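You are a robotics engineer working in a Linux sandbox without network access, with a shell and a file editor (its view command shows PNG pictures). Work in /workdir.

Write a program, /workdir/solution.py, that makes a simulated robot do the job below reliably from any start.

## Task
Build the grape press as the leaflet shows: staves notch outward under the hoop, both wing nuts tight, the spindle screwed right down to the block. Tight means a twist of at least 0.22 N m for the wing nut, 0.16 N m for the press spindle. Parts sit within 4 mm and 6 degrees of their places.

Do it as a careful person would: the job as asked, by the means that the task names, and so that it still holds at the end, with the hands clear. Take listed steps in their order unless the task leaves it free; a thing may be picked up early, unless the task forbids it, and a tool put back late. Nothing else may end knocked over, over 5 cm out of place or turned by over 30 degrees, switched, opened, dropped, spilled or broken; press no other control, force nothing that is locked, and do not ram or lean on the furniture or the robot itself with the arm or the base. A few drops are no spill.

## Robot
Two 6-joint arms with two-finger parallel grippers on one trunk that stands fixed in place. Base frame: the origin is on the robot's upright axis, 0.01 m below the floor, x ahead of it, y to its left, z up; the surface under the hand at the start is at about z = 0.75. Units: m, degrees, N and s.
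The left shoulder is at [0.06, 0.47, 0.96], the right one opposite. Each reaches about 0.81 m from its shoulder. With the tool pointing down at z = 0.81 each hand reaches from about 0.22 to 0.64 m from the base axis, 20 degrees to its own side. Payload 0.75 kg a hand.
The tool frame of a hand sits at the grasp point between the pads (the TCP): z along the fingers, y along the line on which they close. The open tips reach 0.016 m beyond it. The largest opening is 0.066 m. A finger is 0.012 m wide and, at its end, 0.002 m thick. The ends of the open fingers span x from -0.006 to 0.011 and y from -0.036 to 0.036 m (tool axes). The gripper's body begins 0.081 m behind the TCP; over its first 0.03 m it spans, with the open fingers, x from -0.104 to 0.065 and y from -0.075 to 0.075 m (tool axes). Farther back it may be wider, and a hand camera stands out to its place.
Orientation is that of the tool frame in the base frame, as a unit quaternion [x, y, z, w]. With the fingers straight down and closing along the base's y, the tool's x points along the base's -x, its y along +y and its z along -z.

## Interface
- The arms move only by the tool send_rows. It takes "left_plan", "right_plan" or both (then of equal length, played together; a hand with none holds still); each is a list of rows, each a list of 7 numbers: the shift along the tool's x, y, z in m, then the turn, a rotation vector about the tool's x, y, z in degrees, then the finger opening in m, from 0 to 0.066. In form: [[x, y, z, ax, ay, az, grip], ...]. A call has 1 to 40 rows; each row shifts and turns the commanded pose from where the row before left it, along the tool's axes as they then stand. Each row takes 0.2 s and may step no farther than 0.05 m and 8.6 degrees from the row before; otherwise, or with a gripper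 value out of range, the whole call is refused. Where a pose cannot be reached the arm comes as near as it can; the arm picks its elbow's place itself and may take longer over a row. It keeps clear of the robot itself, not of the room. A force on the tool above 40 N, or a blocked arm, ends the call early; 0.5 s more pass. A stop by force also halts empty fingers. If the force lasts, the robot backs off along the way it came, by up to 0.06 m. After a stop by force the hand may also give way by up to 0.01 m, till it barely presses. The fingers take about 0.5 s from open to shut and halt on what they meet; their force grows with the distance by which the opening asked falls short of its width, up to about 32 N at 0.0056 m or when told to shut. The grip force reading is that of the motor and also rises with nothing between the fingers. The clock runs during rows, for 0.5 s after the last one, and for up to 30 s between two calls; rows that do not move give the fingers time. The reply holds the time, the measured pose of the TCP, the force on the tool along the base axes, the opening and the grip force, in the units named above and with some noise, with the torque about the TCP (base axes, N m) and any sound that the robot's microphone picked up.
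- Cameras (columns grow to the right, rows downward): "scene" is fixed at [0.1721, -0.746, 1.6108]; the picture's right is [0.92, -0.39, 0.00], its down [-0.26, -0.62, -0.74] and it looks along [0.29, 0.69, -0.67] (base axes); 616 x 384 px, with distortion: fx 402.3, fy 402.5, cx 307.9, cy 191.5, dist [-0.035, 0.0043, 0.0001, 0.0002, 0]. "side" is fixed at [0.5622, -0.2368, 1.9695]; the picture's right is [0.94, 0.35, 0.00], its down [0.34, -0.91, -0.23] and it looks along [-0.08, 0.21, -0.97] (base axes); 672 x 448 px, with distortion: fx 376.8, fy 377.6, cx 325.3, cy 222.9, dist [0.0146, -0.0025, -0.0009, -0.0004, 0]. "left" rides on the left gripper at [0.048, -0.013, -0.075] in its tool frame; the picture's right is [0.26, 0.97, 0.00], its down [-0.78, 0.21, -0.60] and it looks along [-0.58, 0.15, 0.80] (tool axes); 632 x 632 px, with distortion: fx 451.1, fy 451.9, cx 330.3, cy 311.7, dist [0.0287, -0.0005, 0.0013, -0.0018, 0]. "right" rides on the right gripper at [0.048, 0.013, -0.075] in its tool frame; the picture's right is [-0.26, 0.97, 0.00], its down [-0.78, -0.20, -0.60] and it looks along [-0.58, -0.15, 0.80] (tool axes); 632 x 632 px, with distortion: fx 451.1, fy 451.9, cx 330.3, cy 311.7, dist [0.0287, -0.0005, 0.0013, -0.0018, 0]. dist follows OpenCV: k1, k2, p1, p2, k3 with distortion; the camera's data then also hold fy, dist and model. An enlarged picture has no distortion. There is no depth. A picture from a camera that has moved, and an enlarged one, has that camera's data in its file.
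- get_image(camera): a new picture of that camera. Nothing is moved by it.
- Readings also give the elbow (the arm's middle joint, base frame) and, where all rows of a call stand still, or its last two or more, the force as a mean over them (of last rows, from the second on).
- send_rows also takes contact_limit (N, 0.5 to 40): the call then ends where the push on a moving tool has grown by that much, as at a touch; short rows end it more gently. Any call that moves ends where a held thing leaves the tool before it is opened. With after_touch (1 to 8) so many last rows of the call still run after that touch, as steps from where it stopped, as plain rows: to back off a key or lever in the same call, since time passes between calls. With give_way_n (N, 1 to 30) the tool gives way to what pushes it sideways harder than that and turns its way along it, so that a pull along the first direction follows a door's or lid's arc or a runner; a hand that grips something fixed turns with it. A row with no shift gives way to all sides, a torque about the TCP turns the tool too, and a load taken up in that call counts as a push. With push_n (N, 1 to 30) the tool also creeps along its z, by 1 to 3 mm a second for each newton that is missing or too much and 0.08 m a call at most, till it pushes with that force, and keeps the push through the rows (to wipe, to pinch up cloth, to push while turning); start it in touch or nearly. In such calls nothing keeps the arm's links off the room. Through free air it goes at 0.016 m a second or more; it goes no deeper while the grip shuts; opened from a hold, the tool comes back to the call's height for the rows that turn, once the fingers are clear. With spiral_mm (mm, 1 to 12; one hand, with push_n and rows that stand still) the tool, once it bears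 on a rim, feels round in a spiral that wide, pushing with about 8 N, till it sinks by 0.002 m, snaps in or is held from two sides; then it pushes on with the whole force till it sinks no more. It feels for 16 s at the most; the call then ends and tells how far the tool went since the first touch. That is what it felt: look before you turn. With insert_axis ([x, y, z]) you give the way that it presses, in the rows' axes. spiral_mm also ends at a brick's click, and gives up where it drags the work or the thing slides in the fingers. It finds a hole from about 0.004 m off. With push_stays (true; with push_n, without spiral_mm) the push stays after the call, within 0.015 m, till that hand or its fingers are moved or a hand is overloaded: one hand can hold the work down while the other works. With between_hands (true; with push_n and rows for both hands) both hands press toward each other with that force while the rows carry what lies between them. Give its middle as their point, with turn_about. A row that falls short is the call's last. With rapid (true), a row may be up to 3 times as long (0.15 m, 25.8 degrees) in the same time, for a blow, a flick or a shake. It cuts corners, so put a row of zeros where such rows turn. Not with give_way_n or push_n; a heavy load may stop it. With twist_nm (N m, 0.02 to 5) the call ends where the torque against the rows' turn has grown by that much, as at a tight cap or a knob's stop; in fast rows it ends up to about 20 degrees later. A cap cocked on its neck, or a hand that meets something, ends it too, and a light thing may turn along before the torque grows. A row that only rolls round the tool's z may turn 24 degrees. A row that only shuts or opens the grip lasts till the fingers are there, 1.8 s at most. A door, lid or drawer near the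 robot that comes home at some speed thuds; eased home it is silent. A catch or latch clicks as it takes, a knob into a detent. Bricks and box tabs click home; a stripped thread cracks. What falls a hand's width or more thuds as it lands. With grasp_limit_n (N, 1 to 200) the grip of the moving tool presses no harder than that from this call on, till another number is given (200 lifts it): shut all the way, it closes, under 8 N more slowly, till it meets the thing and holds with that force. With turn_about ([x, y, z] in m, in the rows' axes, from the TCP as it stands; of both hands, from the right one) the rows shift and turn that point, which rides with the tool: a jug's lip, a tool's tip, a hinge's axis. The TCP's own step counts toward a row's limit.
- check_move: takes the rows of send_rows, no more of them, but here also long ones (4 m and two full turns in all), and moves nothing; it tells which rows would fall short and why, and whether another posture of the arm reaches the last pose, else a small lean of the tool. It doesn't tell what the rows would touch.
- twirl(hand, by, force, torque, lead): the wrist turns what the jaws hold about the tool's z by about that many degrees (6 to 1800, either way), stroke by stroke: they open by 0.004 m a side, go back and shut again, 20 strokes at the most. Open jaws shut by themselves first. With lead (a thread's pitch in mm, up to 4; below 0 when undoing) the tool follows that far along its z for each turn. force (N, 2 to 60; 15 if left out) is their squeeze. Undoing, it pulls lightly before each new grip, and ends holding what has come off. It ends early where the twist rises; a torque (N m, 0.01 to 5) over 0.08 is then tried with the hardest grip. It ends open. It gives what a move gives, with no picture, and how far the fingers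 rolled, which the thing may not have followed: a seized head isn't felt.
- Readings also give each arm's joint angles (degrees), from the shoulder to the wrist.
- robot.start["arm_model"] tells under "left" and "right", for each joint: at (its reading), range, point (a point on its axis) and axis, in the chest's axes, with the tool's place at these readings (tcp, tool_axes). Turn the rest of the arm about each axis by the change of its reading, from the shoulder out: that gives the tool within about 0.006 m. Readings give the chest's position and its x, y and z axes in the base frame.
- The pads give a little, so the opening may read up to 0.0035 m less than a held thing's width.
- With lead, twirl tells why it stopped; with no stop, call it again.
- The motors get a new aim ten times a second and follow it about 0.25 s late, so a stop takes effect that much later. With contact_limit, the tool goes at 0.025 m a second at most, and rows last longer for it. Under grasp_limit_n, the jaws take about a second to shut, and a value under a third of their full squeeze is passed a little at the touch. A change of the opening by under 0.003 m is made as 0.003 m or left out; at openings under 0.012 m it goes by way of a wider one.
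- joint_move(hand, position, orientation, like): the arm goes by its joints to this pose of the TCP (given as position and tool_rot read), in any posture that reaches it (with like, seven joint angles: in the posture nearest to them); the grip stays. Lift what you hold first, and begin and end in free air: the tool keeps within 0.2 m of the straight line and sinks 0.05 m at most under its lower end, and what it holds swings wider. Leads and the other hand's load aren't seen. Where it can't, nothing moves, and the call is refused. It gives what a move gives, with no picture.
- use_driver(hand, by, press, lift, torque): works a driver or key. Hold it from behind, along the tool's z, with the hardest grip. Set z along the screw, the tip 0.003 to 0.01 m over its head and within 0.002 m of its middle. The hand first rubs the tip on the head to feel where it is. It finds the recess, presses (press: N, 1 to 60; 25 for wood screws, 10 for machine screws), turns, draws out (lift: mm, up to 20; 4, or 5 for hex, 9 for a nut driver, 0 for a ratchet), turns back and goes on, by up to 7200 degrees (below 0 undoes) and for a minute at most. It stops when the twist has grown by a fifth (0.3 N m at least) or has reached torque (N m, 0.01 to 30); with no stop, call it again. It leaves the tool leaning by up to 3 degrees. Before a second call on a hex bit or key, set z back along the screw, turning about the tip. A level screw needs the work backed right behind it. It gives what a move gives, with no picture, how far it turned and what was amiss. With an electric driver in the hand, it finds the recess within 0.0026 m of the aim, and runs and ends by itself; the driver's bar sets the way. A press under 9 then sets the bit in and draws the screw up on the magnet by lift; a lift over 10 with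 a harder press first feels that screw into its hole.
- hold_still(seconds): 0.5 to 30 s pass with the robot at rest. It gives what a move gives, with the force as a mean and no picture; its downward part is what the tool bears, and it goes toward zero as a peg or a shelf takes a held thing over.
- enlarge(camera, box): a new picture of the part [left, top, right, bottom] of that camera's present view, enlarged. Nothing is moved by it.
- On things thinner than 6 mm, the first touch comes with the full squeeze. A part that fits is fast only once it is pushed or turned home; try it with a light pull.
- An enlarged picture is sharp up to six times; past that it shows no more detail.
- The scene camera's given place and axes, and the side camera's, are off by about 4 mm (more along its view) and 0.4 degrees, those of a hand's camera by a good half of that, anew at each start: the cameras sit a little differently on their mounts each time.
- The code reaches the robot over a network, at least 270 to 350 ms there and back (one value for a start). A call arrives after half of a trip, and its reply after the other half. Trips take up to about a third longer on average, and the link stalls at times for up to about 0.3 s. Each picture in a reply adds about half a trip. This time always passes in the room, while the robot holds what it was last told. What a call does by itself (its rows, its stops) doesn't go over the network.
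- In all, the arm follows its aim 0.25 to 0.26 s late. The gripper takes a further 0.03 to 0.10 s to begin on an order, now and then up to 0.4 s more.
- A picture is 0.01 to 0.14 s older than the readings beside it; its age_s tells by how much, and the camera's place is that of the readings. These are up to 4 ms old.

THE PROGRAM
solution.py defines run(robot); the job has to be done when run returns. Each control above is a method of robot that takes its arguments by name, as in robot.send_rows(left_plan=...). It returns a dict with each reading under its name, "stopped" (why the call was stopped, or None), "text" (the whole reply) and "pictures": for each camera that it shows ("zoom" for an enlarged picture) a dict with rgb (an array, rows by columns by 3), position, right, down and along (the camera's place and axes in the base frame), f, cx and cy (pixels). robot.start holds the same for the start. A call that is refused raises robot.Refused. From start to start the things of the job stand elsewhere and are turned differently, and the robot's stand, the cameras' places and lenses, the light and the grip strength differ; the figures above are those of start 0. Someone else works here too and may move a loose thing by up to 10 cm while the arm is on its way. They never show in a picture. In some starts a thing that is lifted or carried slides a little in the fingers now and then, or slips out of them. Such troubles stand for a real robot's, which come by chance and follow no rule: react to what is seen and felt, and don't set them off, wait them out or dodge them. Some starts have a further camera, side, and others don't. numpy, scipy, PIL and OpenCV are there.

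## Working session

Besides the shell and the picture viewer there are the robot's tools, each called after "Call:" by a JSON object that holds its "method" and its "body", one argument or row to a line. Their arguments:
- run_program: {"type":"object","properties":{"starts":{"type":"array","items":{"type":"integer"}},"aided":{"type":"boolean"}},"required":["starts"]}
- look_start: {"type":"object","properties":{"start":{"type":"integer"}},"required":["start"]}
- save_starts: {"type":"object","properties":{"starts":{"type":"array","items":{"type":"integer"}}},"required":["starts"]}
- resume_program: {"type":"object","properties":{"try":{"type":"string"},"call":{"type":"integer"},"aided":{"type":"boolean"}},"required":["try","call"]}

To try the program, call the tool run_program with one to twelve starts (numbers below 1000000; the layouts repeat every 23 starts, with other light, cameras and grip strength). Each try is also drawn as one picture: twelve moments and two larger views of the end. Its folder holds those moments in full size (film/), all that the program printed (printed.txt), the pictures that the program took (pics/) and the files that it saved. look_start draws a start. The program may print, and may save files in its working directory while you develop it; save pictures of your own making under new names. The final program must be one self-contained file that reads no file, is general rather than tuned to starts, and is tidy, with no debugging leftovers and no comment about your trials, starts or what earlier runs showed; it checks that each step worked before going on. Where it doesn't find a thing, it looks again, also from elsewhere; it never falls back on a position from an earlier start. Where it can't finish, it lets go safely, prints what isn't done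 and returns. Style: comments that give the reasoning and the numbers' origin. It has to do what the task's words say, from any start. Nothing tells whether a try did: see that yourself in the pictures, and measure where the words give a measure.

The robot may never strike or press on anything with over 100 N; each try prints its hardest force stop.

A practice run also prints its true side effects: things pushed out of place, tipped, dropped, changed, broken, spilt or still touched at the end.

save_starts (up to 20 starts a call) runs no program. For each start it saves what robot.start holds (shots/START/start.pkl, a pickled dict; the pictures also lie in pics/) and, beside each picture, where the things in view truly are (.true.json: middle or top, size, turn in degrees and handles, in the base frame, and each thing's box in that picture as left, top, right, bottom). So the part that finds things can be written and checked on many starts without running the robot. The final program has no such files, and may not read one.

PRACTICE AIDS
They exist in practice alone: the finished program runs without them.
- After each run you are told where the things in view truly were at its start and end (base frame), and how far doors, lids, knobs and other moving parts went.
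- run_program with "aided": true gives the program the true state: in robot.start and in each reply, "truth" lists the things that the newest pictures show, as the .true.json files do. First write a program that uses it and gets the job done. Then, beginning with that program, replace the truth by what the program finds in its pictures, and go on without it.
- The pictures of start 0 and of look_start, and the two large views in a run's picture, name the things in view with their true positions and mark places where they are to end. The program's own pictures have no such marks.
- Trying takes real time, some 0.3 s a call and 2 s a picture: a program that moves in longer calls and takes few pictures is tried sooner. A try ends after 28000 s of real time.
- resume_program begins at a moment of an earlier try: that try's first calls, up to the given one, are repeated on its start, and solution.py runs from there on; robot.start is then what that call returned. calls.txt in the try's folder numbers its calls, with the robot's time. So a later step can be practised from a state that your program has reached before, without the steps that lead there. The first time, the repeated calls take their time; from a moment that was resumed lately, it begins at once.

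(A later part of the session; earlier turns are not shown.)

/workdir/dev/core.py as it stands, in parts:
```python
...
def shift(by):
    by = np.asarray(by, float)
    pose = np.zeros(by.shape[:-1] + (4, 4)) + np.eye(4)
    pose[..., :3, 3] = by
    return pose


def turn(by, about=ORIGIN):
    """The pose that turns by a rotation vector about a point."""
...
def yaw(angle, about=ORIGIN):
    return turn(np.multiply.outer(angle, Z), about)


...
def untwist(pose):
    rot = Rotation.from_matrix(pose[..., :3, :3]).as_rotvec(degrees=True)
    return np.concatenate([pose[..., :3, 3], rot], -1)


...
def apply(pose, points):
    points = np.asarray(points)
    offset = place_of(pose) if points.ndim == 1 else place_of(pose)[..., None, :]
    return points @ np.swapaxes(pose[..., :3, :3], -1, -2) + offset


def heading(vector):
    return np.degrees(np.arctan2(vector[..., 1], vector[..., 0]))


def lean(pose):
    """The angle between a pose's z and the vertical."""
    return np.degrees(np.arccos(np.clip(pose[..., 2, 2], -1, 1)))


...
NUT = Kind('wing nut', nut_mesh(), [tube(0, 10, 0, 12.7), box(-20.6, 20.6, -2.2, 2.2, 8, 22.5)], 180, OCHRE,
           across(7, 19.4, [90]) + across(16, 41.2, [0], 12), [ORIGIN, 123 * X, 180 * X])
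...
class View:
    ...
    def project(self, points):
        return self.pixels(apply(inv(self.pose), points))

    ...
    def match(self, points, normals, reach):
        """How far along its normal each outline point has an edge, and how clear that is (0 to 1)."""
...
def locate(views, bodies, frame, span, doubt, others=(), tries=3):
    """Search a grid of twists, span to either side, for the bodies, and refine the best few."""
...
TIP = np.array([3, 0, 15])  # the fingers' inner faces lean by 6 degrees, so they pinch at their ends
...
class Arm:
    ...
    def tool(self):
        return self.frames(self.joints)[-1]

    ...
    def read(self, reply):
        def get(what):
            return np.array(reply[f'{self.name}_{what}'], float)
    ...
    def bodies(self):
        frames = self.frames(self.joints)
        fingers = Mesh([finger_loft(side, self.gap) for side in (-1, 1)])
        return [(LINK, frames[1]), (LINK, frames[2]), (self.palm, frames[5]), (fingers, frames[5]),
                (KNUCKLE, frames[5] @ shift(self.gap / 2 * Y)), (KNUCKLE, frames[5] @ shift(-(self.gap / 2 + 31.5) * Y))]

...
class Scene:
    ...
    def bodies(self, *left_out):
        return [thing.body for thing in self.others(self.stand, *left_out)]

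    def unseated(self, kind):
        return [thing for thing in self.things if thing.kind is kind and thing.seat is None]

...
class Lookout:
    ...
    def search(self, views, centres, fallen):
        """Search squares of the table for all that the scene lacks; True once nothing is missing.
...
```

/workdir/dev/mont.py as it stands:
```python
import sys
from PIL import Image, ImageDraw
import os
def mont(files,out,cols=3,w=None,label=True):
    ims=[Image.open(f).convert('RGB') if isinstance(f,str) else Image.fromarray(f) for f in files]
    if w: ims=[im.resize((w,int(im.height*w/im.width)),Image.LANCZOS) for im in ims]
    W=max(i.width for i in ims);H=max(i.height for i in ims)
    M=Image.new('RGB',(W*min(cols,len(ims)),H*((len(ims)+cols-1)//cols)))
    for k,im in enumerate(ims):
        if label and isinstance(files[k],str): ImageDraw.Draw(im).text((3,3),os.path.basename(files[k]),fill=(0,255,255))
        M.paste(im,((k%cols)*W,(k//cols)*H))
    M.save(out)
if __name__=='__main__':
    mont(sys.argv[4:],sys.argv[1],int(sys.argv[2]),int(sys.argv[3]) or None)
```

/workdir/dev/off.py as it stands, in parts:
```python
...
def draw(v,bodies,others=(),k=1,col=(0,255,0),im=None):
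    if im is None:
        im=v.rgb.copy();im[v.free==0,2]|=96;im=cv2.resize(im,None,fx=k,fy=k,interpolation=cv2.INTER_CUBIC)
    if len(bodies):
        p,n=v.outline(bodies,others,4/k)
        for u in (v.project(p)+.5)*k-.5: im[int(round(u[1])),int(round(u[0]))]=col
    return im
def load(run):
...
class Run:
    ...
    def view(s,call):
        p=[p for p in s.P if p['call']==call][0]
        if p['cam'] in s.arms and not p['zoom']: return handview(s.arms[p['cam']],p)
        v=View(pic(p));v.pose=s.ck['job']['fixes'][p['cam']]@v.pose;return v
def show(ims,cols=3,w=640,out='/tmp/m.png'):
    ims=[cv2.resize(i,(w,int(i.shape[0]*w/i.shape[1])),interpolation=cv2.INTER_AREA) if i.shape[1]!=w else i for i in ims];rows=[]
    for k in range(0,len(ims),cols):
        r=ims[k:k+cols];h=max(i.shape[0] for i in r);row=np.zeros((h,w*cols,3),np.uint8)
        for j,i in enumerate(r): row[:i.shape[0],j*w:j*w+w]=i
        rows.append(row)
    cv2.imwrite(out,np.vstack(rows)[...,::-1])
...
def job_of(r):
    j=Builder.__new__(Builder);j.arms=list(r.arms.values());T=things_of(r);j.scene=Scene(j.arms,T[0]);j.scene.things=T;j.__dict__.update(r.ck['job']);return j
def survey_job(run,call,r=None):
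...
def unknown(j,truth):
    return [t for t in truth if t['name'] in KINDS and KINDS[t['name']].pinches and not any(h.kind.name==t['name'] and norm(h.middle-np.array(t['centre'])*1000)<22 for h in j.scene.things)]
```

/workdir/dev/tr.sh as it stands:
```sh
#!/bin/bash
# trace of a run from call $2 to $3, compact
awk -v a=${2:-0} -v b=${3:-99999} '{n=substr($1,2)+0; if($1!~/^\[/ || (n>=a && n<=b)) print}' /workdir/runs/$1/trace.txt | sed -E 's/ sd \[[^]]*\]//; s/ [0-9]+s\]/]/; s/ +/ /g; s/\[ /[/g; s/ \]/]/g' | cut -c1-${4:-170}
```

```bash
cd /workdir; dev/tr.sh 061_start64 880 986 190 | grep -v "check_place" | tail -75
```

```text
[882] settle 1.1 0 [1. 0.1 -0.4 -0. -0.1 -0.1] q [14.1 43.4 50. 27.8 90.3 -92.5]
[883] grip 0 gap 17.8
[885] swing right 170 False gap 17.6 tq [0.1 -0.3 0.3]
[886] grip 58 gap 57.6
[886] stroke right [-250 30 10 3] 170
[887] settle 0.8 0 [0.3 -0.3 -0.6 -0.1 0. 0.] q [14.1 43.4 50.2 27.8 90.3 -92.7]
[888] likeliest wing nut 1 [554.5 -248.4 930.] 0.71
[888] thread [0.2 -106.4 185.4 0. -40.7] lag -10
[888] settle 0.8 0 [0.3 -0.3 -0.7 -0.1 0. 0.] q [14.1 43.4 50.2 27.8 90.3 -92.7]
[889] grip 0 gap 17.8
[891] swing right 170 False gap 17.8 tq [0.2 -0.4 0.3]
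[892] grip 58 gap 57.8
[892] stroke right [-250 30 10 3] 170
[894] settle 0.5 1 [-0.3 -0.2 -0.3 0.7 0. 0.1] q [13.9 43.2 51. 28.5 89.9 -93.4]
[895] likeliest wing nut 1 [554.4 -248.6 928.8] 0.71
[895] thread [0. -106.6 184.2 0. 140.] lag -9
[895] settle 0.3 0 [-0.2 -0. 0.2 0.7 0. 0.1] q [13.9 43.2 51. 28.5 89.9 -93.4]
[896] grip 0 gap 17.6
[898] swing right 170 False gap 17.4 tq [0.1 -0.3 0.3]
[899] grip 58 gap 57.4
[899] stroke right [-250 30 10 3] 170
[900] settle 0.7 0 [-0.3 0.3 0.5 0.1 0.1 -0.2] q [14.1 43.2 50.9 28. 89.9 -92.7]
[901] likeliest wing nut 1 [554.3 -248.6 928.2] 0.67
[901] thread [-0.1 -106.5 183.7 0. -42.3] lag -12
[901] stroke right [-250 30 10 3] 170
[902] settle 0.5 0 [-0.1 0.3 0.4 0.1 0.1 -0.2] q [14.1 43.2 50.8 28. 89.9 -92.7]
[903] likeliest wing nut 1 [554.4 -248.5 928.2] 0.68
[903] thread [-0. -106.5 183.7 0. -42.4] lag 0
[903] settle 0.5 0 [-0.2 0.3 0.4 0.1 0.1 -0.2] q [14.1 43.2 50.8 28. 89.9 -92.7]
[904] grip 0 gap 17.6
[906] swing right 170 False gap 17.4 tq [0.2 -0.3 0.3]
[907] grip 58 gap 57.4
[907] stroke right [-250 30 10 3] 170
[908] settle 1.1 0 [-0.5 1. 0.3 0. 0.2 0.1] q [14.2 43.5 50.5 27.9 90.2 -92.8]
[909] likeliest wing nut 1 [554.3 -248.4 927.1] 0.7
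[909] thread [-0.1 -106.4 182.6 0. 138.9] lag -9
[909] settle 1.2 0 [-0.4 0.9 0.7 0. 0.2 0.1] q [14.2 43.5 50.5 27.9 90.2 -92.8]
[910] grip 0 gap 17.6
[932] swing right 170 piece False gap 17.2 tq [0.1 -0.2 0.3]
[933] grip 58 gap 58.0
[933] stroke right [-250 30 10 3] 170
[934] settle 0.5 0 [0.4 0. -0.4 0. 0. -0.2] q [14.1 43.3 51. 27.9 89.6 -92.9]
[935] likeliest wing nut 1 [554.3 -248.4 926.7] 0.69
[935] thread [-0.1 -106.4 182.1 0. -41.6] lag -11
[935] stroke right [-250 30 10 3] 170
[937] settle 1.0 1 [0.2 0.2 1. -1.4 -0.4 0.3] q [14.6 43.4 50.2 26.4 90.2 -92.4]
[938] likeliest wing nut 1 [554.5 -248.1 927.] 0.68
[938] thread [0.1 -106.1 182.4 0. -42.] lag 0
[938] settle 0.8 0 [-0. -0.1 0.7 -1.4 -0.4 0.3] q [14.6 43.4 50.2 26.4 90.2 -92.4]
[939] grip 0 gap 17.6
[950] swing right 170 piece True gap 20.8 tq [0.5 0.2 0.8]
[952] grip 66.0 gap 65.6
[954] likeliest wing nut 1 [554. -247.3 926.] 0.71
[954] thread [-0.3 -105.3 181.5 0. -127.1] lag 2
[954] CKPT wing nut real 2002 cpu 285
[958] inspected wing nut [-97.4 -410.4 0.5 0.2 106.7]
[958] TAKE wing nut right 19.4 swivel 0 [0. 0. 7.] tilt 53 cost 2.8 final True at [-97.4 -410.4 0.5 0.2 106.7] ([0.49, -0.559, 0.75], 112.0, 0, [0.738, 0.761])
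[960] settle 0.7 1 [-0.5 0.3 0.4 0.1 0.2 0.3] q [11.3 36.2 114.3 -80.6 53. 147.7]
[962] settle 0.9 1 [-0.7 0.3 0.5 -0. 0. 0.1] q [11.5 41. 112.9 -82.9 52.8 152.1]
[963] settle 1.1 0 [-0.7 0.3 0.8 0.2 0.1 0.2] q [11.5 41. 112.9 -82.9 52.8 152.1]
[964] grip 0 gap 17.6
[966] check_hold sup 0.66 n 119 [-0.1 0.3 0.3 -0.2 -0.3 0.2]
[966] check_hold sup 0.68 n 120 [-0.1 0.4 0.4 -0.4 -0.2 0.4]
[969] settle 1.6 1 [-1.4 -0.3 -0.7 -0.3 0.3 0.3] q [30.6 41.5 60.5 49.7 56.4 -72.9]
[972] check_hold sup 0.24 n 92 [0.1 -0.3 0. 0.1 0.9 -0.2]
[972] check_hold sup 0.40 n 82 [-0.3 -0.2 -4.2 2.3 13.4 -2.]
[972] check_hold sup 0.30 n 96 [1.5 0.4 -0.8 5.7 1.1 6.5]
[972] check_hold sup 0.37 n 111 [9.2 0.5 -3.8 -1.4 -1.5 -3.6]
[980] settle 0.9 8 [-0.7 0.5 0. -0.3 0.4 0.2] q [28.1 43.6 66.8 71.3 56. -90.4]
[981] lower [-1.2 1.3 0.7 -0.4 0.9 -0.2]
[982] swing right 0 press False gap 3.6 tq [0.1 0.1 0.3]
[985] check_hold sup 0.30 n 91 [0.3 0.1 0.2 -0. 1.1 -0.2]
[985] check_hold sup 0.43 n 71 [5.9 0.3 -6. -1. 0.9 2.]
[985] check_hold sup 0.40 n 95 [-1.1 -0.2 -1.3 0.6 1.9 -0.5]
[985] misfit [6.6 -1.4 2.6 0.3]
```

```bash
cd /workdir; cat dev/dm.py; ls runs/061_start64/d09[67]*; python3 - <<'E'
import pickle
L=pickle.load(open('/workdir/runs/061_start64/log.pkl','rb'))
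for n,k,q,i in L:
    if 964<=i<=983: print(i,n,q.get('right_finger_gap'),q.get('right_gripper_force'),[ (t['centre'],t['yaw'],t['tilt']) for t in q.get('truth') or [] if t['name']=='wing nut'])
E
dev/py dm.py 061_start64 966 972
```

```text
"dm.py RUN call... : the last overlay pictures of these calls"
import sys,glob
from mont import mont
fs=[]
for c in sys.argv[2:]:
    g=sorted(glob.glob(f'/workdir/runs/{sys.argv[1]}/d{int(c):04d}_*.jpg'));k=g[-1].split('/')[-1].split('_')[1];fs+=[f for f in g if f.split('/')[-1].split('_')[1]==k]
print([f.split('/')[-1] for f in fs]);mont(fs,'/tmp/m.png',min(3,len(fs)),520)
runs/061_start64/d0961_188_check_place0.jpg
runs/061_start64/d0963_189_check_place0.jpg
runs/061_start64/d0966_190_check_hold0.jpg
runs/061_start64/d0966_191_check_hold0.jpg
runs/061_start64/d0972_192_check_hold0.jpg
runs/061_start64/d0972_192_check_hold1.jpg
runs/061_start64/d0972_192_check_hold2.jpg
runs/061_start64/d0972_193_check_hold0.jpg
runs/061_start64/d0972_193_check_hold1.jpg
runs/061_start64/d0972_193_check_hold2.jpg
runs/061_start64/d0972_194_check_hold0.jpg
runs/061_start64/d0972_194_check_hold1.jpg
runs/061_start64/d0972_194_check_hold2.jpg
runs/061_start64/d0972_195_check_hold0.jpg
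runs/061_start64/d0972_195_check_hold1.jpg
runs/061_start64/d0972_195_check_hold2.jpg
964 send_rows 0.0176 29.2 [([0.558, -0.245, 0.931], 59.0, 0), ([0.491, -0.559, 0.75], 113.0, 0)]
965 send_rows 0.0176 28.8 [([0.558, -0.245, 0.931], 59.0, 0), ([0.494, -0.558, 0.793], 113.0, 0)]
966 get_image None None [([0.558, -0.245, 0.931], 59.0, 0), ([0.494, -0.558, 0.793], 113.0, 0)]
967 send_rows 0.0038 29.1 [([0.558, -0.245, 0.931], 59.0, 0), ([0.545, -0.049, 0.996], -97.0, 14)]
968 send_rows 0.0038 29.5 [([0.558, -0.245, 0.931], 59.0, 0), ([0.534, -0.022, 0.941], -91.0, 7)]
969 send_rows 0.0038 29.0 [([0.558, -0.245, 0.931], 59.0, 0), ([0.537, -0.018, 0.936], -93.0, 4)]
970 get_image None None [([0.558, -0.245, 0.931], 59.0, 0), ([0.537, -0.018, 0.936], -93.0, 4)]
971 enlarge None None [([0.558, -0.245, 0.931], 59.0, 0), ([0.537, -0.018, 0.936], -93.0, 4)]
972 enlarge None None [([0.558, -0.245, 0.931], 59.0, 0), ([0.537, -0.018, 0.936], -93.0, 4)]
973 send_rows 0.0038 28.9 [([0.558, -0.245, 0.931], 59.0, 0), ([0.54, -0.011, 0.934], -94.0, 19)]
974 send_rows 0.0038 29.2 [([0.558, -0.245, 0.931], 59.0, 0), ([0.538, -0.011, 0.934], -95.0, 22)]
975 send_rows 0.0038 29.3 [([0.558, -0.245, 0.931], 59.0, 0), ([0.538, -0.011, 0.934], -94.0, 23)]
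976 send_rows 0.0038 29.4 [([0.558, -0.245, 0.931], 59.0, 0), ([0.538, -0.011, 0.934], -94.0, 23)]
977 send_rows 0.0038 28.8 [([0.558, -0.245, 0.931], 59.0, 0), ([0.538, -0.011, 0.934], -94.0, 23)]
978 send_rows 0.0038 28.9 [([0.558, -0.245, 0.931], 59.0, 0), ([0.538, -0.011, 0.934], -94.0, 23)]
979 send_rows 0.0038 29.1 [([0.558, -0.245, 0.931], 59.0, 0), ([0.538, -0.011, 0.934], -95.0, 23)]
980 send_rows 0.0038 28.7 [([0.558, -0.245, 0.931], 59.0, 0), ([0.538, -0.011, 0.934], -95.0, 23)]
981 send_rows 0.0036 29.2 [([0.558, -0.245, 0.931], 59.0, 0), ([0.54, -0.01, 0.934], -95.0, 26)]
982 send_rows 0.0036 29.6 [([0.558, -0.245, 0.931], 59.0, 0), ([0.541, -0.01, 0.934], -95.0, 27)]
983 get_image None None [([0.558, -0.245, 0.931], 59.0, 0), ([0.541, -0.01, 0.934], -95.0, 27)]
['d0966_191_check_hold0.jpg', 'd0972_195_check_hold0.jpg', 'd0972_195_check_hold1.jpg', 'd0972_195_check_hold2.jpg']
```

View /tmp/m.png

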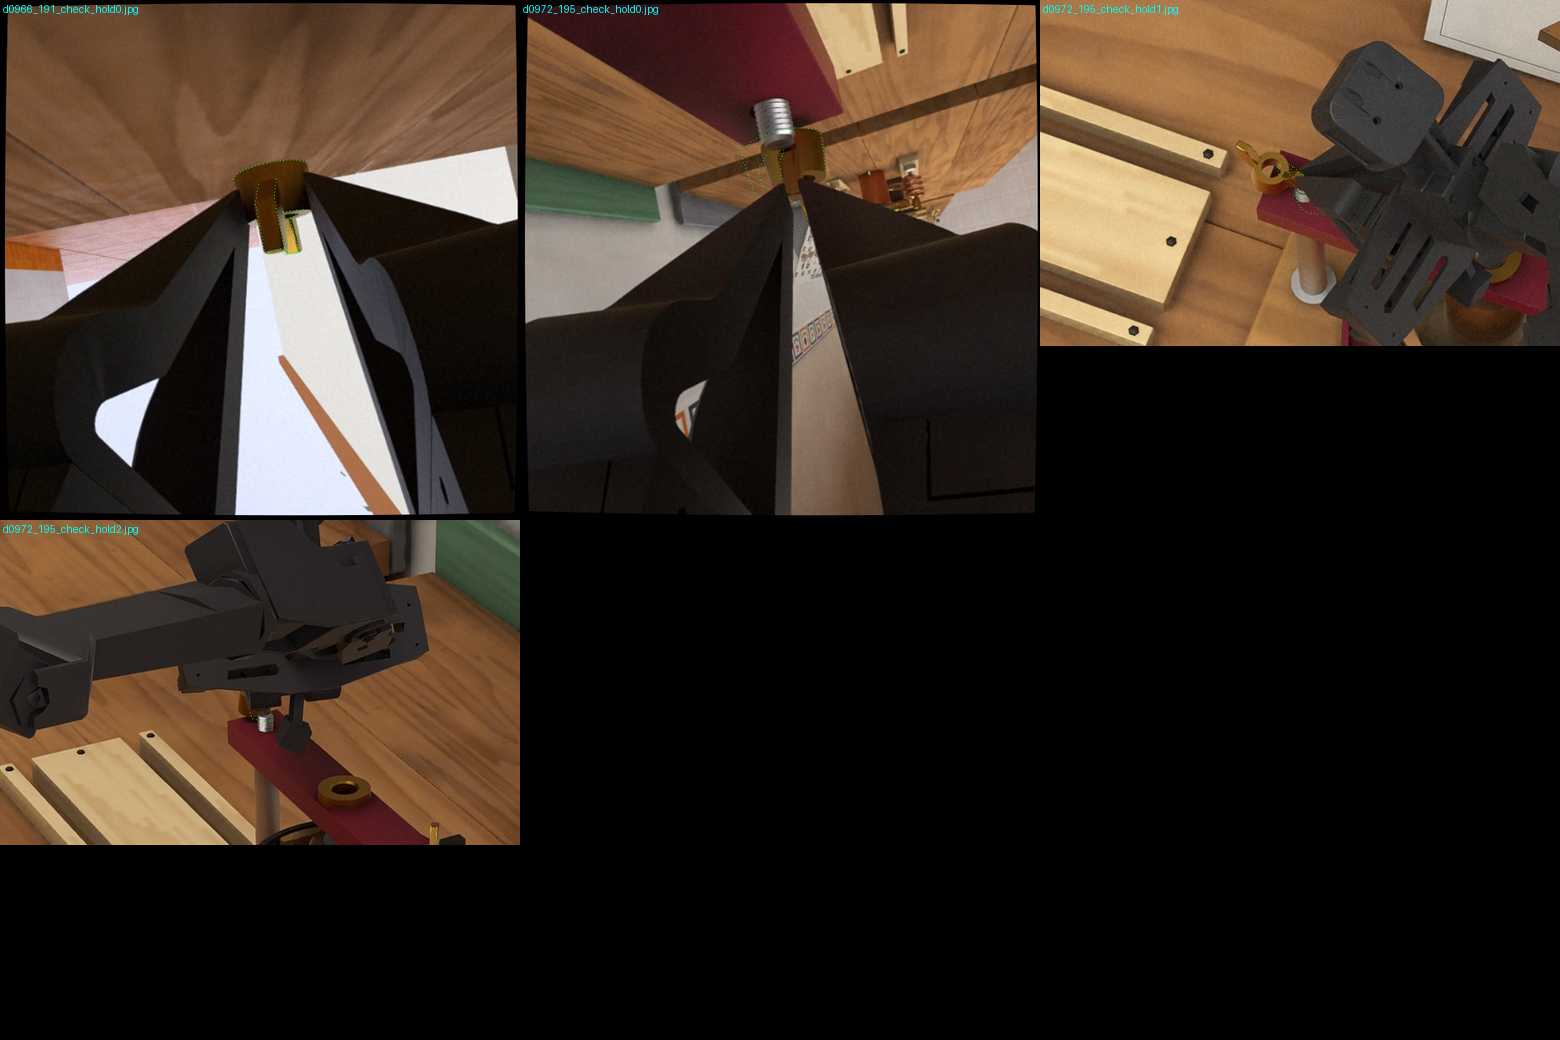

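```bash
cd /workdir; cat > dev/t2.py <<'E'
import pickle,glob,re
for f in sorted(glob.glob('/workdir/runs/0[3-6]*/log.pkl')):
    try: L=pickle.load(open(f,'rb'))
    except Exception as e: continue
    T=[(int(l.split()[0][1:]),l) for l in open(f[:-7]+'trace.txt') if re.match(r'\[\d+ \d+s\] (TAKE|  stroke|LEFT|LOST|ASIDE|GAVE|START|put )',l)]
    last={}
    for n,k,q,i in L:
        if n!='send_rows': continue
        h='left' if 'left_plan' in k else 'right';g=q[h+'_finger_gap']*1000
        if k[h+'_plan'][-1][6]==0 and max(r[6] for r in k[h+'_plan'])==0:
            if h in last and abs(g-last[h])>2 and g>.6:
                b=[l for j,l in T if j<i and ('TAKE' in l or 'stroke' in l)];a=[' '.join(l.split()[2:5]) for j,l in T if j>=i][:2]
                if b and 'TAKE' in b[-1]: print(f[14:-8],i,round(last[h],1),'->',round(g,1),' '.join(b[-1].split()[3:14])[:60],a)
            last[h]=g
        else: last.pop(h,0)
E
dev/py t2.py
```

```text
038_start34 339 12.6 -> 6.6 oak stave left 13.6 swivel 0 [-0.4 -9. 73. ] tilt ['put False 68', 'TAKE oak stave']
041_start1 778 9.0 -> 6.9 oak stave right 8.0 swivel 0 [-3. 6. 88.5] tilt 30 ['TAKE oak stave', 'put False 56']
041_start1 1194 14.7 -> 12.6 oak stave right 8.0 swivel 0 [-3. 0. 88.5] tilt 30 ['TAKE oak stave', 'put False 46']
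044_start28 764 16.5 -> 4.1 wing nut right 19.4 swivel 0 [0. 0. 7.] tilt 45 ['START NUT True', 'stroke right [-265']
044_start35 908 16.6 -> 3.7 wing nut right 19.4 swivel 0 [0. 0. 7.] tilt 52 ['START NUT True', 'stroke left [']
045_start99 911 17.2 -> 10.9 wing nut left 19.4 swivel 0 [0. 0. 7.] tilt 53 ['stroke left [-355', 'stroke left [-355']
050_start43 972 16.9 -> 3.9 wing nut left 19.4 swivel 0 [0. 0. 7.] tilt 53 ['START NUT True', 'stroke left [-15']
055_start52 634 10.1 -> 7.9 iron hoop left 7.8 swivel 0 [73. 0. 7.] tilt 30 ['ASIDE iron hoop']
059_start55 570 11.2 -> 5.0 iron hoop right 4.1 swivel 0 [-23.1 -55.8 8. ] tilt ['LOST iron hoop', 'TAKE iron hoop']
059_start55 775 10.0 -> 4.7 iron hoop right 4.1 swivel 0 [ 52.4 -30.2 8. ] ['put True 15', 'LEFT [ 3.4']
061_start64 967 17.6 -> 3.8 wing nut right 19.4 swivel 0 [0. 0. 7.] tilt 53 ['START NUT False', 'ASIDE wing nut']
061_start65 1192 17.4 -> 3.9 wing nut left 19.4 swivel 0 [0. 0. 7.] tilt 45 ['START NUT True', 'stroke left [-355']
```

```bash
cd /workdir; dev/tr.sh 044_start28 755 790 130 | grep -v "check_place\|settle"|head -12; echo; dev/tr.sh 044_start35 900 915 130| grep -v "check_place\|settle"; echo; dev/tr.sh 061_start65 1185 1200 130| grep -v "check_place\|settle"; grep -n "^96[5-8] " runs/061_start64/calls.txt | cut -c1-300; cat > dev/t1.py <<'E'
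from off import *
j,V,truth,pts=survey_job('061_start64',1046)
u=unknown(j,truth);print(u)
p=np.array(u[0]['centre'])*1000
ims=[]
for v in V:
    c=v.project(p).astype(int);im=cv2.copyMakeBorder(draw(v,[]),80,80,80,80,0)
    if (c>0).all() and (c<v.size).all(): ims.append(im[c[1]:c[1]+160,c[0]:c[0]+160])
j,V,truth,pts=survey_job('061_start64',1098)
for v in V:
    c=v.project(p).astype(int);im=cv2.copyMakeBorder(draw(v,[]),80,80,80,80,0)
    if (c>0).all() and (c<v.size).all(): ims.append(im[c[1]:c[1]+160,c[0]:c[0]+160])
show(ims,6,240)
E
dev/py t1.py
```

```text
[756] check_hold sup 0.45 n 310 [-0.5 -0.3 1.7 -0.5 1.2 1.1]
[756] check_hold sup 0.56 n 308 [-1.4 -1.2 2.9 2.7 0.2 0.7]
[762] lower [-0.4 -0.8 1.3 0.1 -0.3 -0.4]
[764] swing right 95 press False gap 4.1 tq [0.1 0. 0.2]
[767] check_hold sup 0.19 n 114 [0.3 -0.1 0.5 -0.7 -0.8 -0.6]
[767] check_hold sup 0.78 n 150 [5.2 0.4 8.6 -2.6 1.7 -2.4]
[767] misfit [0.3 -1.2 1.3 88.7]
[767] START NUT True 16
[769] grip 66.0 gap 65.9
[770] stroke right [-265 50 17 8] 100
[773] check_thread sup 0.75 n 219 [-0.2 1.6 1.2 -0.1 -0. -1.]
[773] thread [-0.1 -106.6 190.4 0. 169.] lag -1

[902] check_hold sup 0.57 n 214 [-0.7 -0.3 1.6 0.6 0.2 0.4]
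[902] check_hold sup 0.68 n 208 [-0.8 -0.8 1.7 0.1 -0.1 -0.8]
[911] lower [0.2 2.1 10.3 0.2 0.9 -0.3]
[913] swing right 75 press False gap 2.1 tq [0.2 0. 0.3]

[1192] lower [1.3 0.4 8.1 0.1 0.8 -0.2]
[1194] swing left 95 press False gap 3.9 tq [-0.1 -0.1 0.2]
[1197] check_hold sup 0.17 n 115 [-0.2 -0.5 0.9 -0.1 -1.3 -0.1]
[1197] check_hold sup 0.83 n 148 [4.9 0.5 8.2 0. 1. 0.8]
[1197] misfit [0.3 -0.6 1. 84.9]
[1197] START NUT True 20
[1199] grip 66.0 gap 65.7
[1200] stroke left [-355 50 17 8] 100
965:965 1742.8 s send_rows
966:966 1743.1 s get_image
967:967 1752.6 s send_rows
968:968 1755.0 s send_rows
[{'name': 'wing nut', 'centre': [0.602, 0.023, 0.747], 'size': [0.042, 0.021, 0.023], 'yaw': 25.0, 'tilt': 97, 'foot_top_z': [0.731, 0.764]}]
```

View /tmp/m.png

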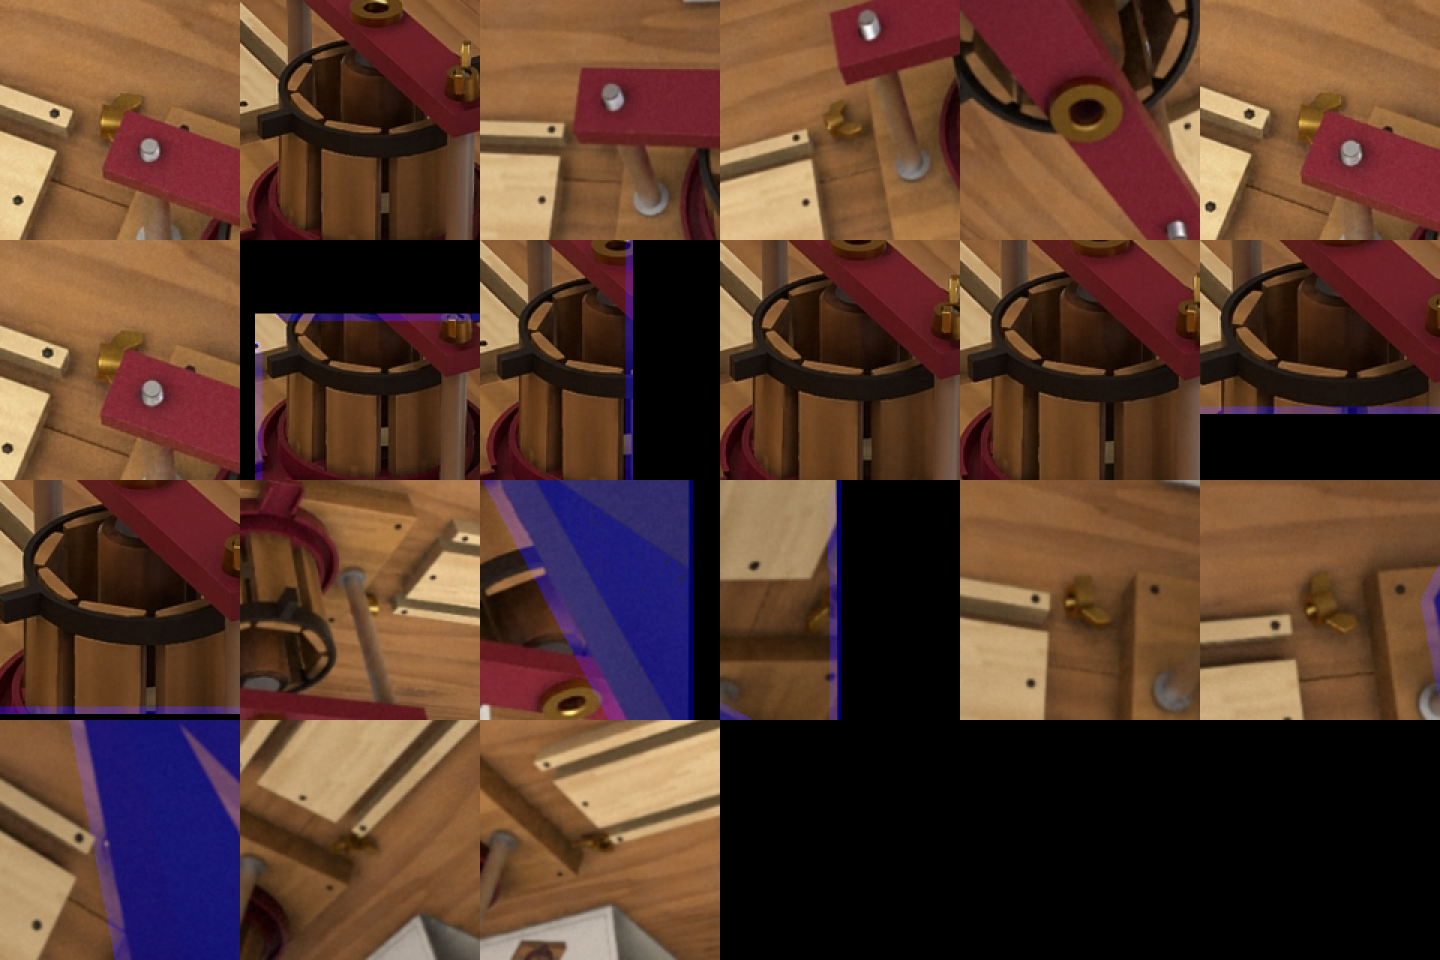

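```bash
cd /workdir; cat dev/holdtest.py; cat > dev/t1.py <<'E'
from off import *
j,V,truth,pts=survey_job('061_start64',1046)
u=unknown(j,truth);p=np.array(u[0]['centre'])*1000
_r=core.recognise
def rec(*a):
    q,f=_r(*a);print(np.round(apply(q,NUT.mesh.middle)-p),round(float(lean(q))),'sup %.2f weak %.2f n %d'%(f.support,f.weakest,f.count),len(a[0]));return q,f
core.recognise=rec
t=time.time();print(j.search(V,pts,True),time.time()-t)
print([(round(float(lean(s))),round(float(heading(s[2,:3])))) for s in NUT.slants])
E
dev/py t1.py
```

```text
"holdtest.py KIND RUN... : replay check_hold during put, compare with truth"
from off import *
import re
kind=[k for n,k in KINDS.items() if sys.argv[1] in n][0]
def variants(name,views,thing,frame,others):
    freedom=np.array([1,.4,1,.7,2,.7])
    fit=locate(views,[thing.body],frame,np.zeros(6),freedom,others)
    S=[([8,0,8,4,20,4],5,.08),([15,0,15,12,50,8],5,.08)]
    if name=='B':
        w=locate(views,[thing.body],frame,[0,0,0,0,12,0],freedom*[1,1,1,1,5,1],others)
        fit=w if merit(w)>merit(fit)+.2 else fit
    for span,f,m in S:
        w=locate(views,[thing.body],frame,span,f*freedom,others)
        fit=w if w.support>fit.support+m and merit(w)>merit(fit) else fit
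        if fit.support>FAINT: break
    return fit
for run in sys.argv[2:]:
    T=open(f'/workdir/runs/{run}/trace.txt').read().split('\n');num=lambda l:int(l[1:].split()[0])
    i=max(k for k,l in enumerate(T) if 'TAKE '+kind.name in l);c0=num(T[i])
    ck=max(c for c in (int(f.split('_')[-1][:-4]) for f in glob.glob(f'/workdir/runs/{run}/ck_*')) if c<c0)
    r=Run(run,ck);j=job_of(r);a=r.arms['left' if ' left ' in T[i] else 'right'];B=inv(r.base)
    at=[float(x) for x in re.search(r'at \[(.*?)\]',T[i]).group(1).split()];th=j.scene.unseated(kind)[0];th.pose=r.base@shift(at[:3])@yaw(at[4])
    g=next(num(l) for l in T[i:] if 'grip 0' in l);a.read([q for n,k,q,c in r.L if c==g][0]);a.held=th
    H={v:inv(a.tool)@th.pose for v in 'AB'}
    for l in T[i:]:
        if 'put ' in l or 'LOST' in l or (l and num(l)>c0+120): break
        if 'check_hold' in l:
            c=num(l);P={p['call']:p for p in r.P};cs=[c-2,c-1,c] if P[c]['zoom'] else [c];V=[r.view(x) for x in cs]
            for b in j.arms: b.read(P[c]['state'])
            for v in V[1:]: v.blockers+=j.arms[0].bodies()+j.arms[1].bodies()
            th.pose=a.tool@H['A']
            if len(V)>1:
                for v in V:
                    f=refine([v],[j.scene.base.body],j.middle,[1,1,1,.2,.2,.2],j.scene.bodies(j.scene.base,th)+[th.body])
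                    if f.support>.45 and f.count>60: v.pose=inv(f.move)@v.pose
            t=[t for n,k,q,x in r.L if x in cs for t in q.get('truth') or [] if t['name']==kind.name];out=''
            for v in 'AB':
                th.pose=a.tool@H[v];f=variants(v,V,th,a.tool@shift(TIP),j.scene.bodies());th.pose=f.move@th.pose;H[v]=inv(a.tool)@th.pose
                if t: out+=f" {v} {(th.middle-np.array(t[0]['centre'])*1000).round()} {lean(th.pose):.0f} s{f.support:.2f}"
            if t and len(V)>1: print(run[-2:],c,'tilt',t[0]['tilt'],out.replace('.]',']').replace('. ',' '),flush=True)
[ 2. -1.  9.] 0 sup 0.34 weak 0.21 n 73 2
[-11. -14.   9.] 0 sup 0.36 weak 0.20 n 32 1
[  0. -10.   9.] 0 sup 0.29 weak 0.20 n 57 2
[1. 3. 9.] 0 sup 0.34 weak 0.27 n 76 2
[-8.  6.  9.] 0 sup 0.36 weak 0.27 n 69 2
[-4.  1.  9.] 0 sup 0.35 weak 0.25 n 65 2
[-13. -10.   9.] 0 sup 0.34 weak 0.14 n 35 1
[-18.  17.   9.] 0 sup 0.36 weak 0.26 n 80 2
[-12.  23.   9.] 0 sup 0.33 weak 0.23 n 70 2
[ 2. -1.  9.] 0 sup 0.33 weak 0.23 n 73 2
[  1. -10.   9.] 0 sup 0.29 weak 0.20 n 58 2
[-14. -14.   9.] 0 sup 0.31 weak 0.20 n 31 1
[1. 3. 9.] 0 sup 0.33 weak 0.26 n 76 2
[-8.  6.  9.] 0 sup 0.34 weak 0.26 n 69 2
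[-13.  -3.   9.] 0 sup 0.41 weak 0.37 n 61 2
[-9. -3.  9.] 0 sup 0.36 weak 0.31 n 35 1
[-18.  17.   9.] 0 sup 0.35 weak 0.26 n 79 2
[-12.  22.   9.] 0 sup 0.34 weak 0.24 n 70 2
[-5. -2.  6.] 115 sup 0.47 weak 0.40 n 63 2
[ 4. -2.  2.] 120 sup 0.49 weak 0.37 n 75 2
[110. -62.  14.] 180 sup 0.00 weak 0.00 n 0 0
[-83.  20.  18.] 6 sup 0.26 weak 0.22 n 179 5
[106. -65.  29.] 124 sup 0.47 weak 0.23 n 10 1
[-10.   8.   5.] 122 sup 0.23 weak 0.20 n 65 2
[-147.  146.   27.] 127 sup 0.25 weak 0.18 n 97 3
[-89.  19.  18.] 122 sup 0.27 weak 0.23 n 140 5
[-7. -6. -3.] 126 sup 0.38 weak 0.33 n 46 2
[-149.  140.   25.] 4 sup 0.25 weak 0.18 n 96 3
[110. -83.  14.] 180 sup 0.00 weak 0.00 n 0 0
[-154.  140.   14.] 121 sup 0.19 weak 0.14 n 66 3
[108. -61.  16.] 57 sup 0.33 weak 0.14 n 35 3
[109. -82.  20.] 60 sup 0.00 weak 0.00 n 0 0
[-4. -2.  9.] 91 sup 0.64 weak 0.54 n 58 2
[ 114. -113.   20.] 60 sup 0.00 weak 0.00 n 0 0
[113. -50.  17.] 99 sup 0.21 weak 0.04 n 57 3
[-13.  -3.  16.] 54 sup 0.45 weak 0.31 n 56 2
[ 112. -130.   42.] 66 sup 0.45 weak 0.10 n 9 1
[ 116. -144.   35.] 62 sup 0.54 weak 0.19 n 6 1
[ 120. -196.   39.] 66 sup 0.52 weak 0.00 n 7 1
[ 115. -165.   36.] 66 sup 0.36 weak 0.11 n 8 1
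[106. -72.  21.] 76 sup 0.00 weak 0.00 n 0 0
[106. -58.  16.] 97 sup 0.36 weak 0.15 n 37 2
False 21.838947296142578
[(26, 180), (34, 114), (34, 69), (48, 36), (50, 162), (60, 129), (64, 93), (64, 12), (68, 66), (76, 168), (76, 39), (86, 144), (88, 114), (90, 18), (98, 57), (100, 174)]
```

```bash
cd /workdir; cat > dev/t1.py <<'E'
from off import *
print(untwist(turn(97*X)@yaw(15)))
run='061_start64';r=Run(run,954);j=job_of(r);a=r.arms['right'];th=j.scene.unseated(NUT)[0]
th.pose=r.base@shift([-97.4,-410.4,.5])@yaw(106.7)
a.read([q for n,k,q,c in r.L if c==964][0]);a.held=th;H=inv(a.tool)@th.pose
P={p['call']:p for p in r.P}
for c in 972,993,1007:
    V=[r.view(x) for x in (c-2,c-1,c)]
    for b in j.arms: b.read(P[c]['state'])
    for v in V[1:]: v.blockers+=j.arms[0].bodies()+j.arms[1].bodies()
    th.pose=a.tool@H;tips=a.tool@shift(TIP);freedom=np.array([1,.4,1,.7,2,.7])
    t=[t for n,k,q,x in r.L if x==c-2 for t in q.get('truth') or [] if t['name']=='wing nut'][-1]
    print(c,t['tilt'],'true offset in tips',tips[:3,:3].T@(np.array(t['centre'])*1000+[-4,-3,-4]-th.middle))
    for VV in V,V[::2],V[:1]:
      for span,f in ([15,0,15,12,50,8],5),([24,0,24,8,50,8],5),([24,0,24,8,50,8],12):
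        t0=time.time();fit=locate(VV,[th.body],tips,span,f*freedom,j.scene.bodies(),tries=6)
        print(len(VV),span,f,'%.2f %.2f %d'%(fit.support,fit.weakest,fit.count),untwist(inv(tips)@fit.move@tips).round(),round(time.time()-t0,1))
E
dev/py t1.py
```

```text
[  0.     0.     0.    96.39 -12.69  11.23]
972 4 true offset in tips [ 9.21  1.11 28.64]
3 [15, 0, 15, 12, 50, 8] 5 0.31 0.18 126 [ 7.  1.  6. -7. -3. -7.] 0.1
3 [24, 0, 24, 8, 50, 8] 5 0.69 0.58 160 [ 0.  1. 24.  0. -5. -0.] 0.1
3 [24, 0, 24, 8, 50, 8] 12 0.69 0.57 160 [ 0.  1. 24. -0. -5. -0.] 0.1
2 [15, 0, 15, 12, 50, 8] 5 0.45 0.16 74 [ 7.  1.  9. -1. 25. -3.] 0.1
2 [24, 0, 24, 8, 50, 8] 5 0.73 0.59 59 [ 1.  1. 22.  0. -5.  0.] 0.1
2 [24, 0, 24, 8, 50, 8] 12 0.62 0.47 62 [ 1.  1. 23.  0. -5. -0.] 0.1
1 [15, 0, 15, 12, 50, 8] 5 0.43 0.22 62 [ 9.  1. -0. -2. -2. -4.] 0.0
1 [24, 0, 24, 8, 50, 8] 5 0.54 0.28 49 [ 1.  1. 22. -1. -5. -2.] 0.0
1 [24, 0, 24, 8, 50, 8] 12 0.55 0.27 58 [ 8.  1. 10.  4. 19. -2.] 0.0
993 26 true offset in tips [ 8.02  0.57 25.37]
3 [15, 0, 15, 12, 50, 8] 5 0.43 0.18 98 [ 11.   1. -10.  -7.   6.  -6.] 0.1
3 [24, 0, 24, 8, 50, 8] 5 0.76 0.70 159 [ -3.   1.  24.   0. -12.   1.] 0.1
3 [24, 0, 24, 8, 50, 8] 12 0.75 0.70 157 [ -3.   1.  24.   0. -12.   0.] 0.1
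2 [15, 0, 15, 12, 50, 8] 5 0.59 0.26 48 [ 3.  1.  8.  5. -6.  2.] 0.1
2 [24, 0, 24, 8, 50, 8] 5 0.80 0.70 49 [ -3.   1.  24.  -0. -11.   1.] 0.1
2 [24, 0, 24, 8, 50, 8] 12 0.85 0.77 50 [ -3.   1.  25.  -0. -11.   1.] 0.1
1 [15, 0, 15, 12, 50, 8] 5 0.59 0.26 48 [ 3.  1.  8.  5. -6.  2.] 0.0
1 [24, 0, 24, 8, 50, 8] 5 0.80 0.70 49 [ -3.   1.  24.  -0. -11.   1.] 0.0
1 [24, 0, 24, 8, 50, 8] 12 0.85 0.77 50 [ -3.   1.  25.  -0. -11.   1.] 0.0
1007 33 true offset in tips [ 8.67  0.05 24.45]
3 [15, 0, 15, 12, 50, 8] 5 0.32 0.28 143 [  1.   1.  14.  -5. -13.  -4.] 0.1
3 [24, 0, 24, 8, 50, 8] 5 0.78 0.76 173 [ -2.   1.  24.   0. -12.   1.] 0.1
3 [24, 0, 24, 8, 50, 8] 12 0.77 0.76 172 [ -2.   1.  24.   0. -12.   1.] 0.1
2 [15, 0, 15, 12, 50, 8] 5 0.58 0.30 50 [ 6.  1.  1.  7. -2.  5.] 0.1
2 [24, 0, 24, 8, 50, 8] 5 0.82 0.77 64 [ -2.   1.  23.  -1. -12.  -1.] 0.1
2 [24, 0, 24, 8, 50, 8] 12 0.79 0.74 64 [ -2.   1.  24.  -2. -12.  -1.] 0.1
1 [15, 0, 15, 12, 50, 8] 5 0.87 0.81 47 [ -2.   1.  23.  -1. -12.  -1.] 0.0
1 [24, 0, 24, 8, 50, 8] 5 0.87 0.81 48 [ -2.   1.  23.  -1. -12.  -1.] 0.0
1 [24, 0, 24, 8, 50, 8] 12 0.90 0.87 50 [ -2.   1.  24.  -1. -11.  -1.] 0.0
```

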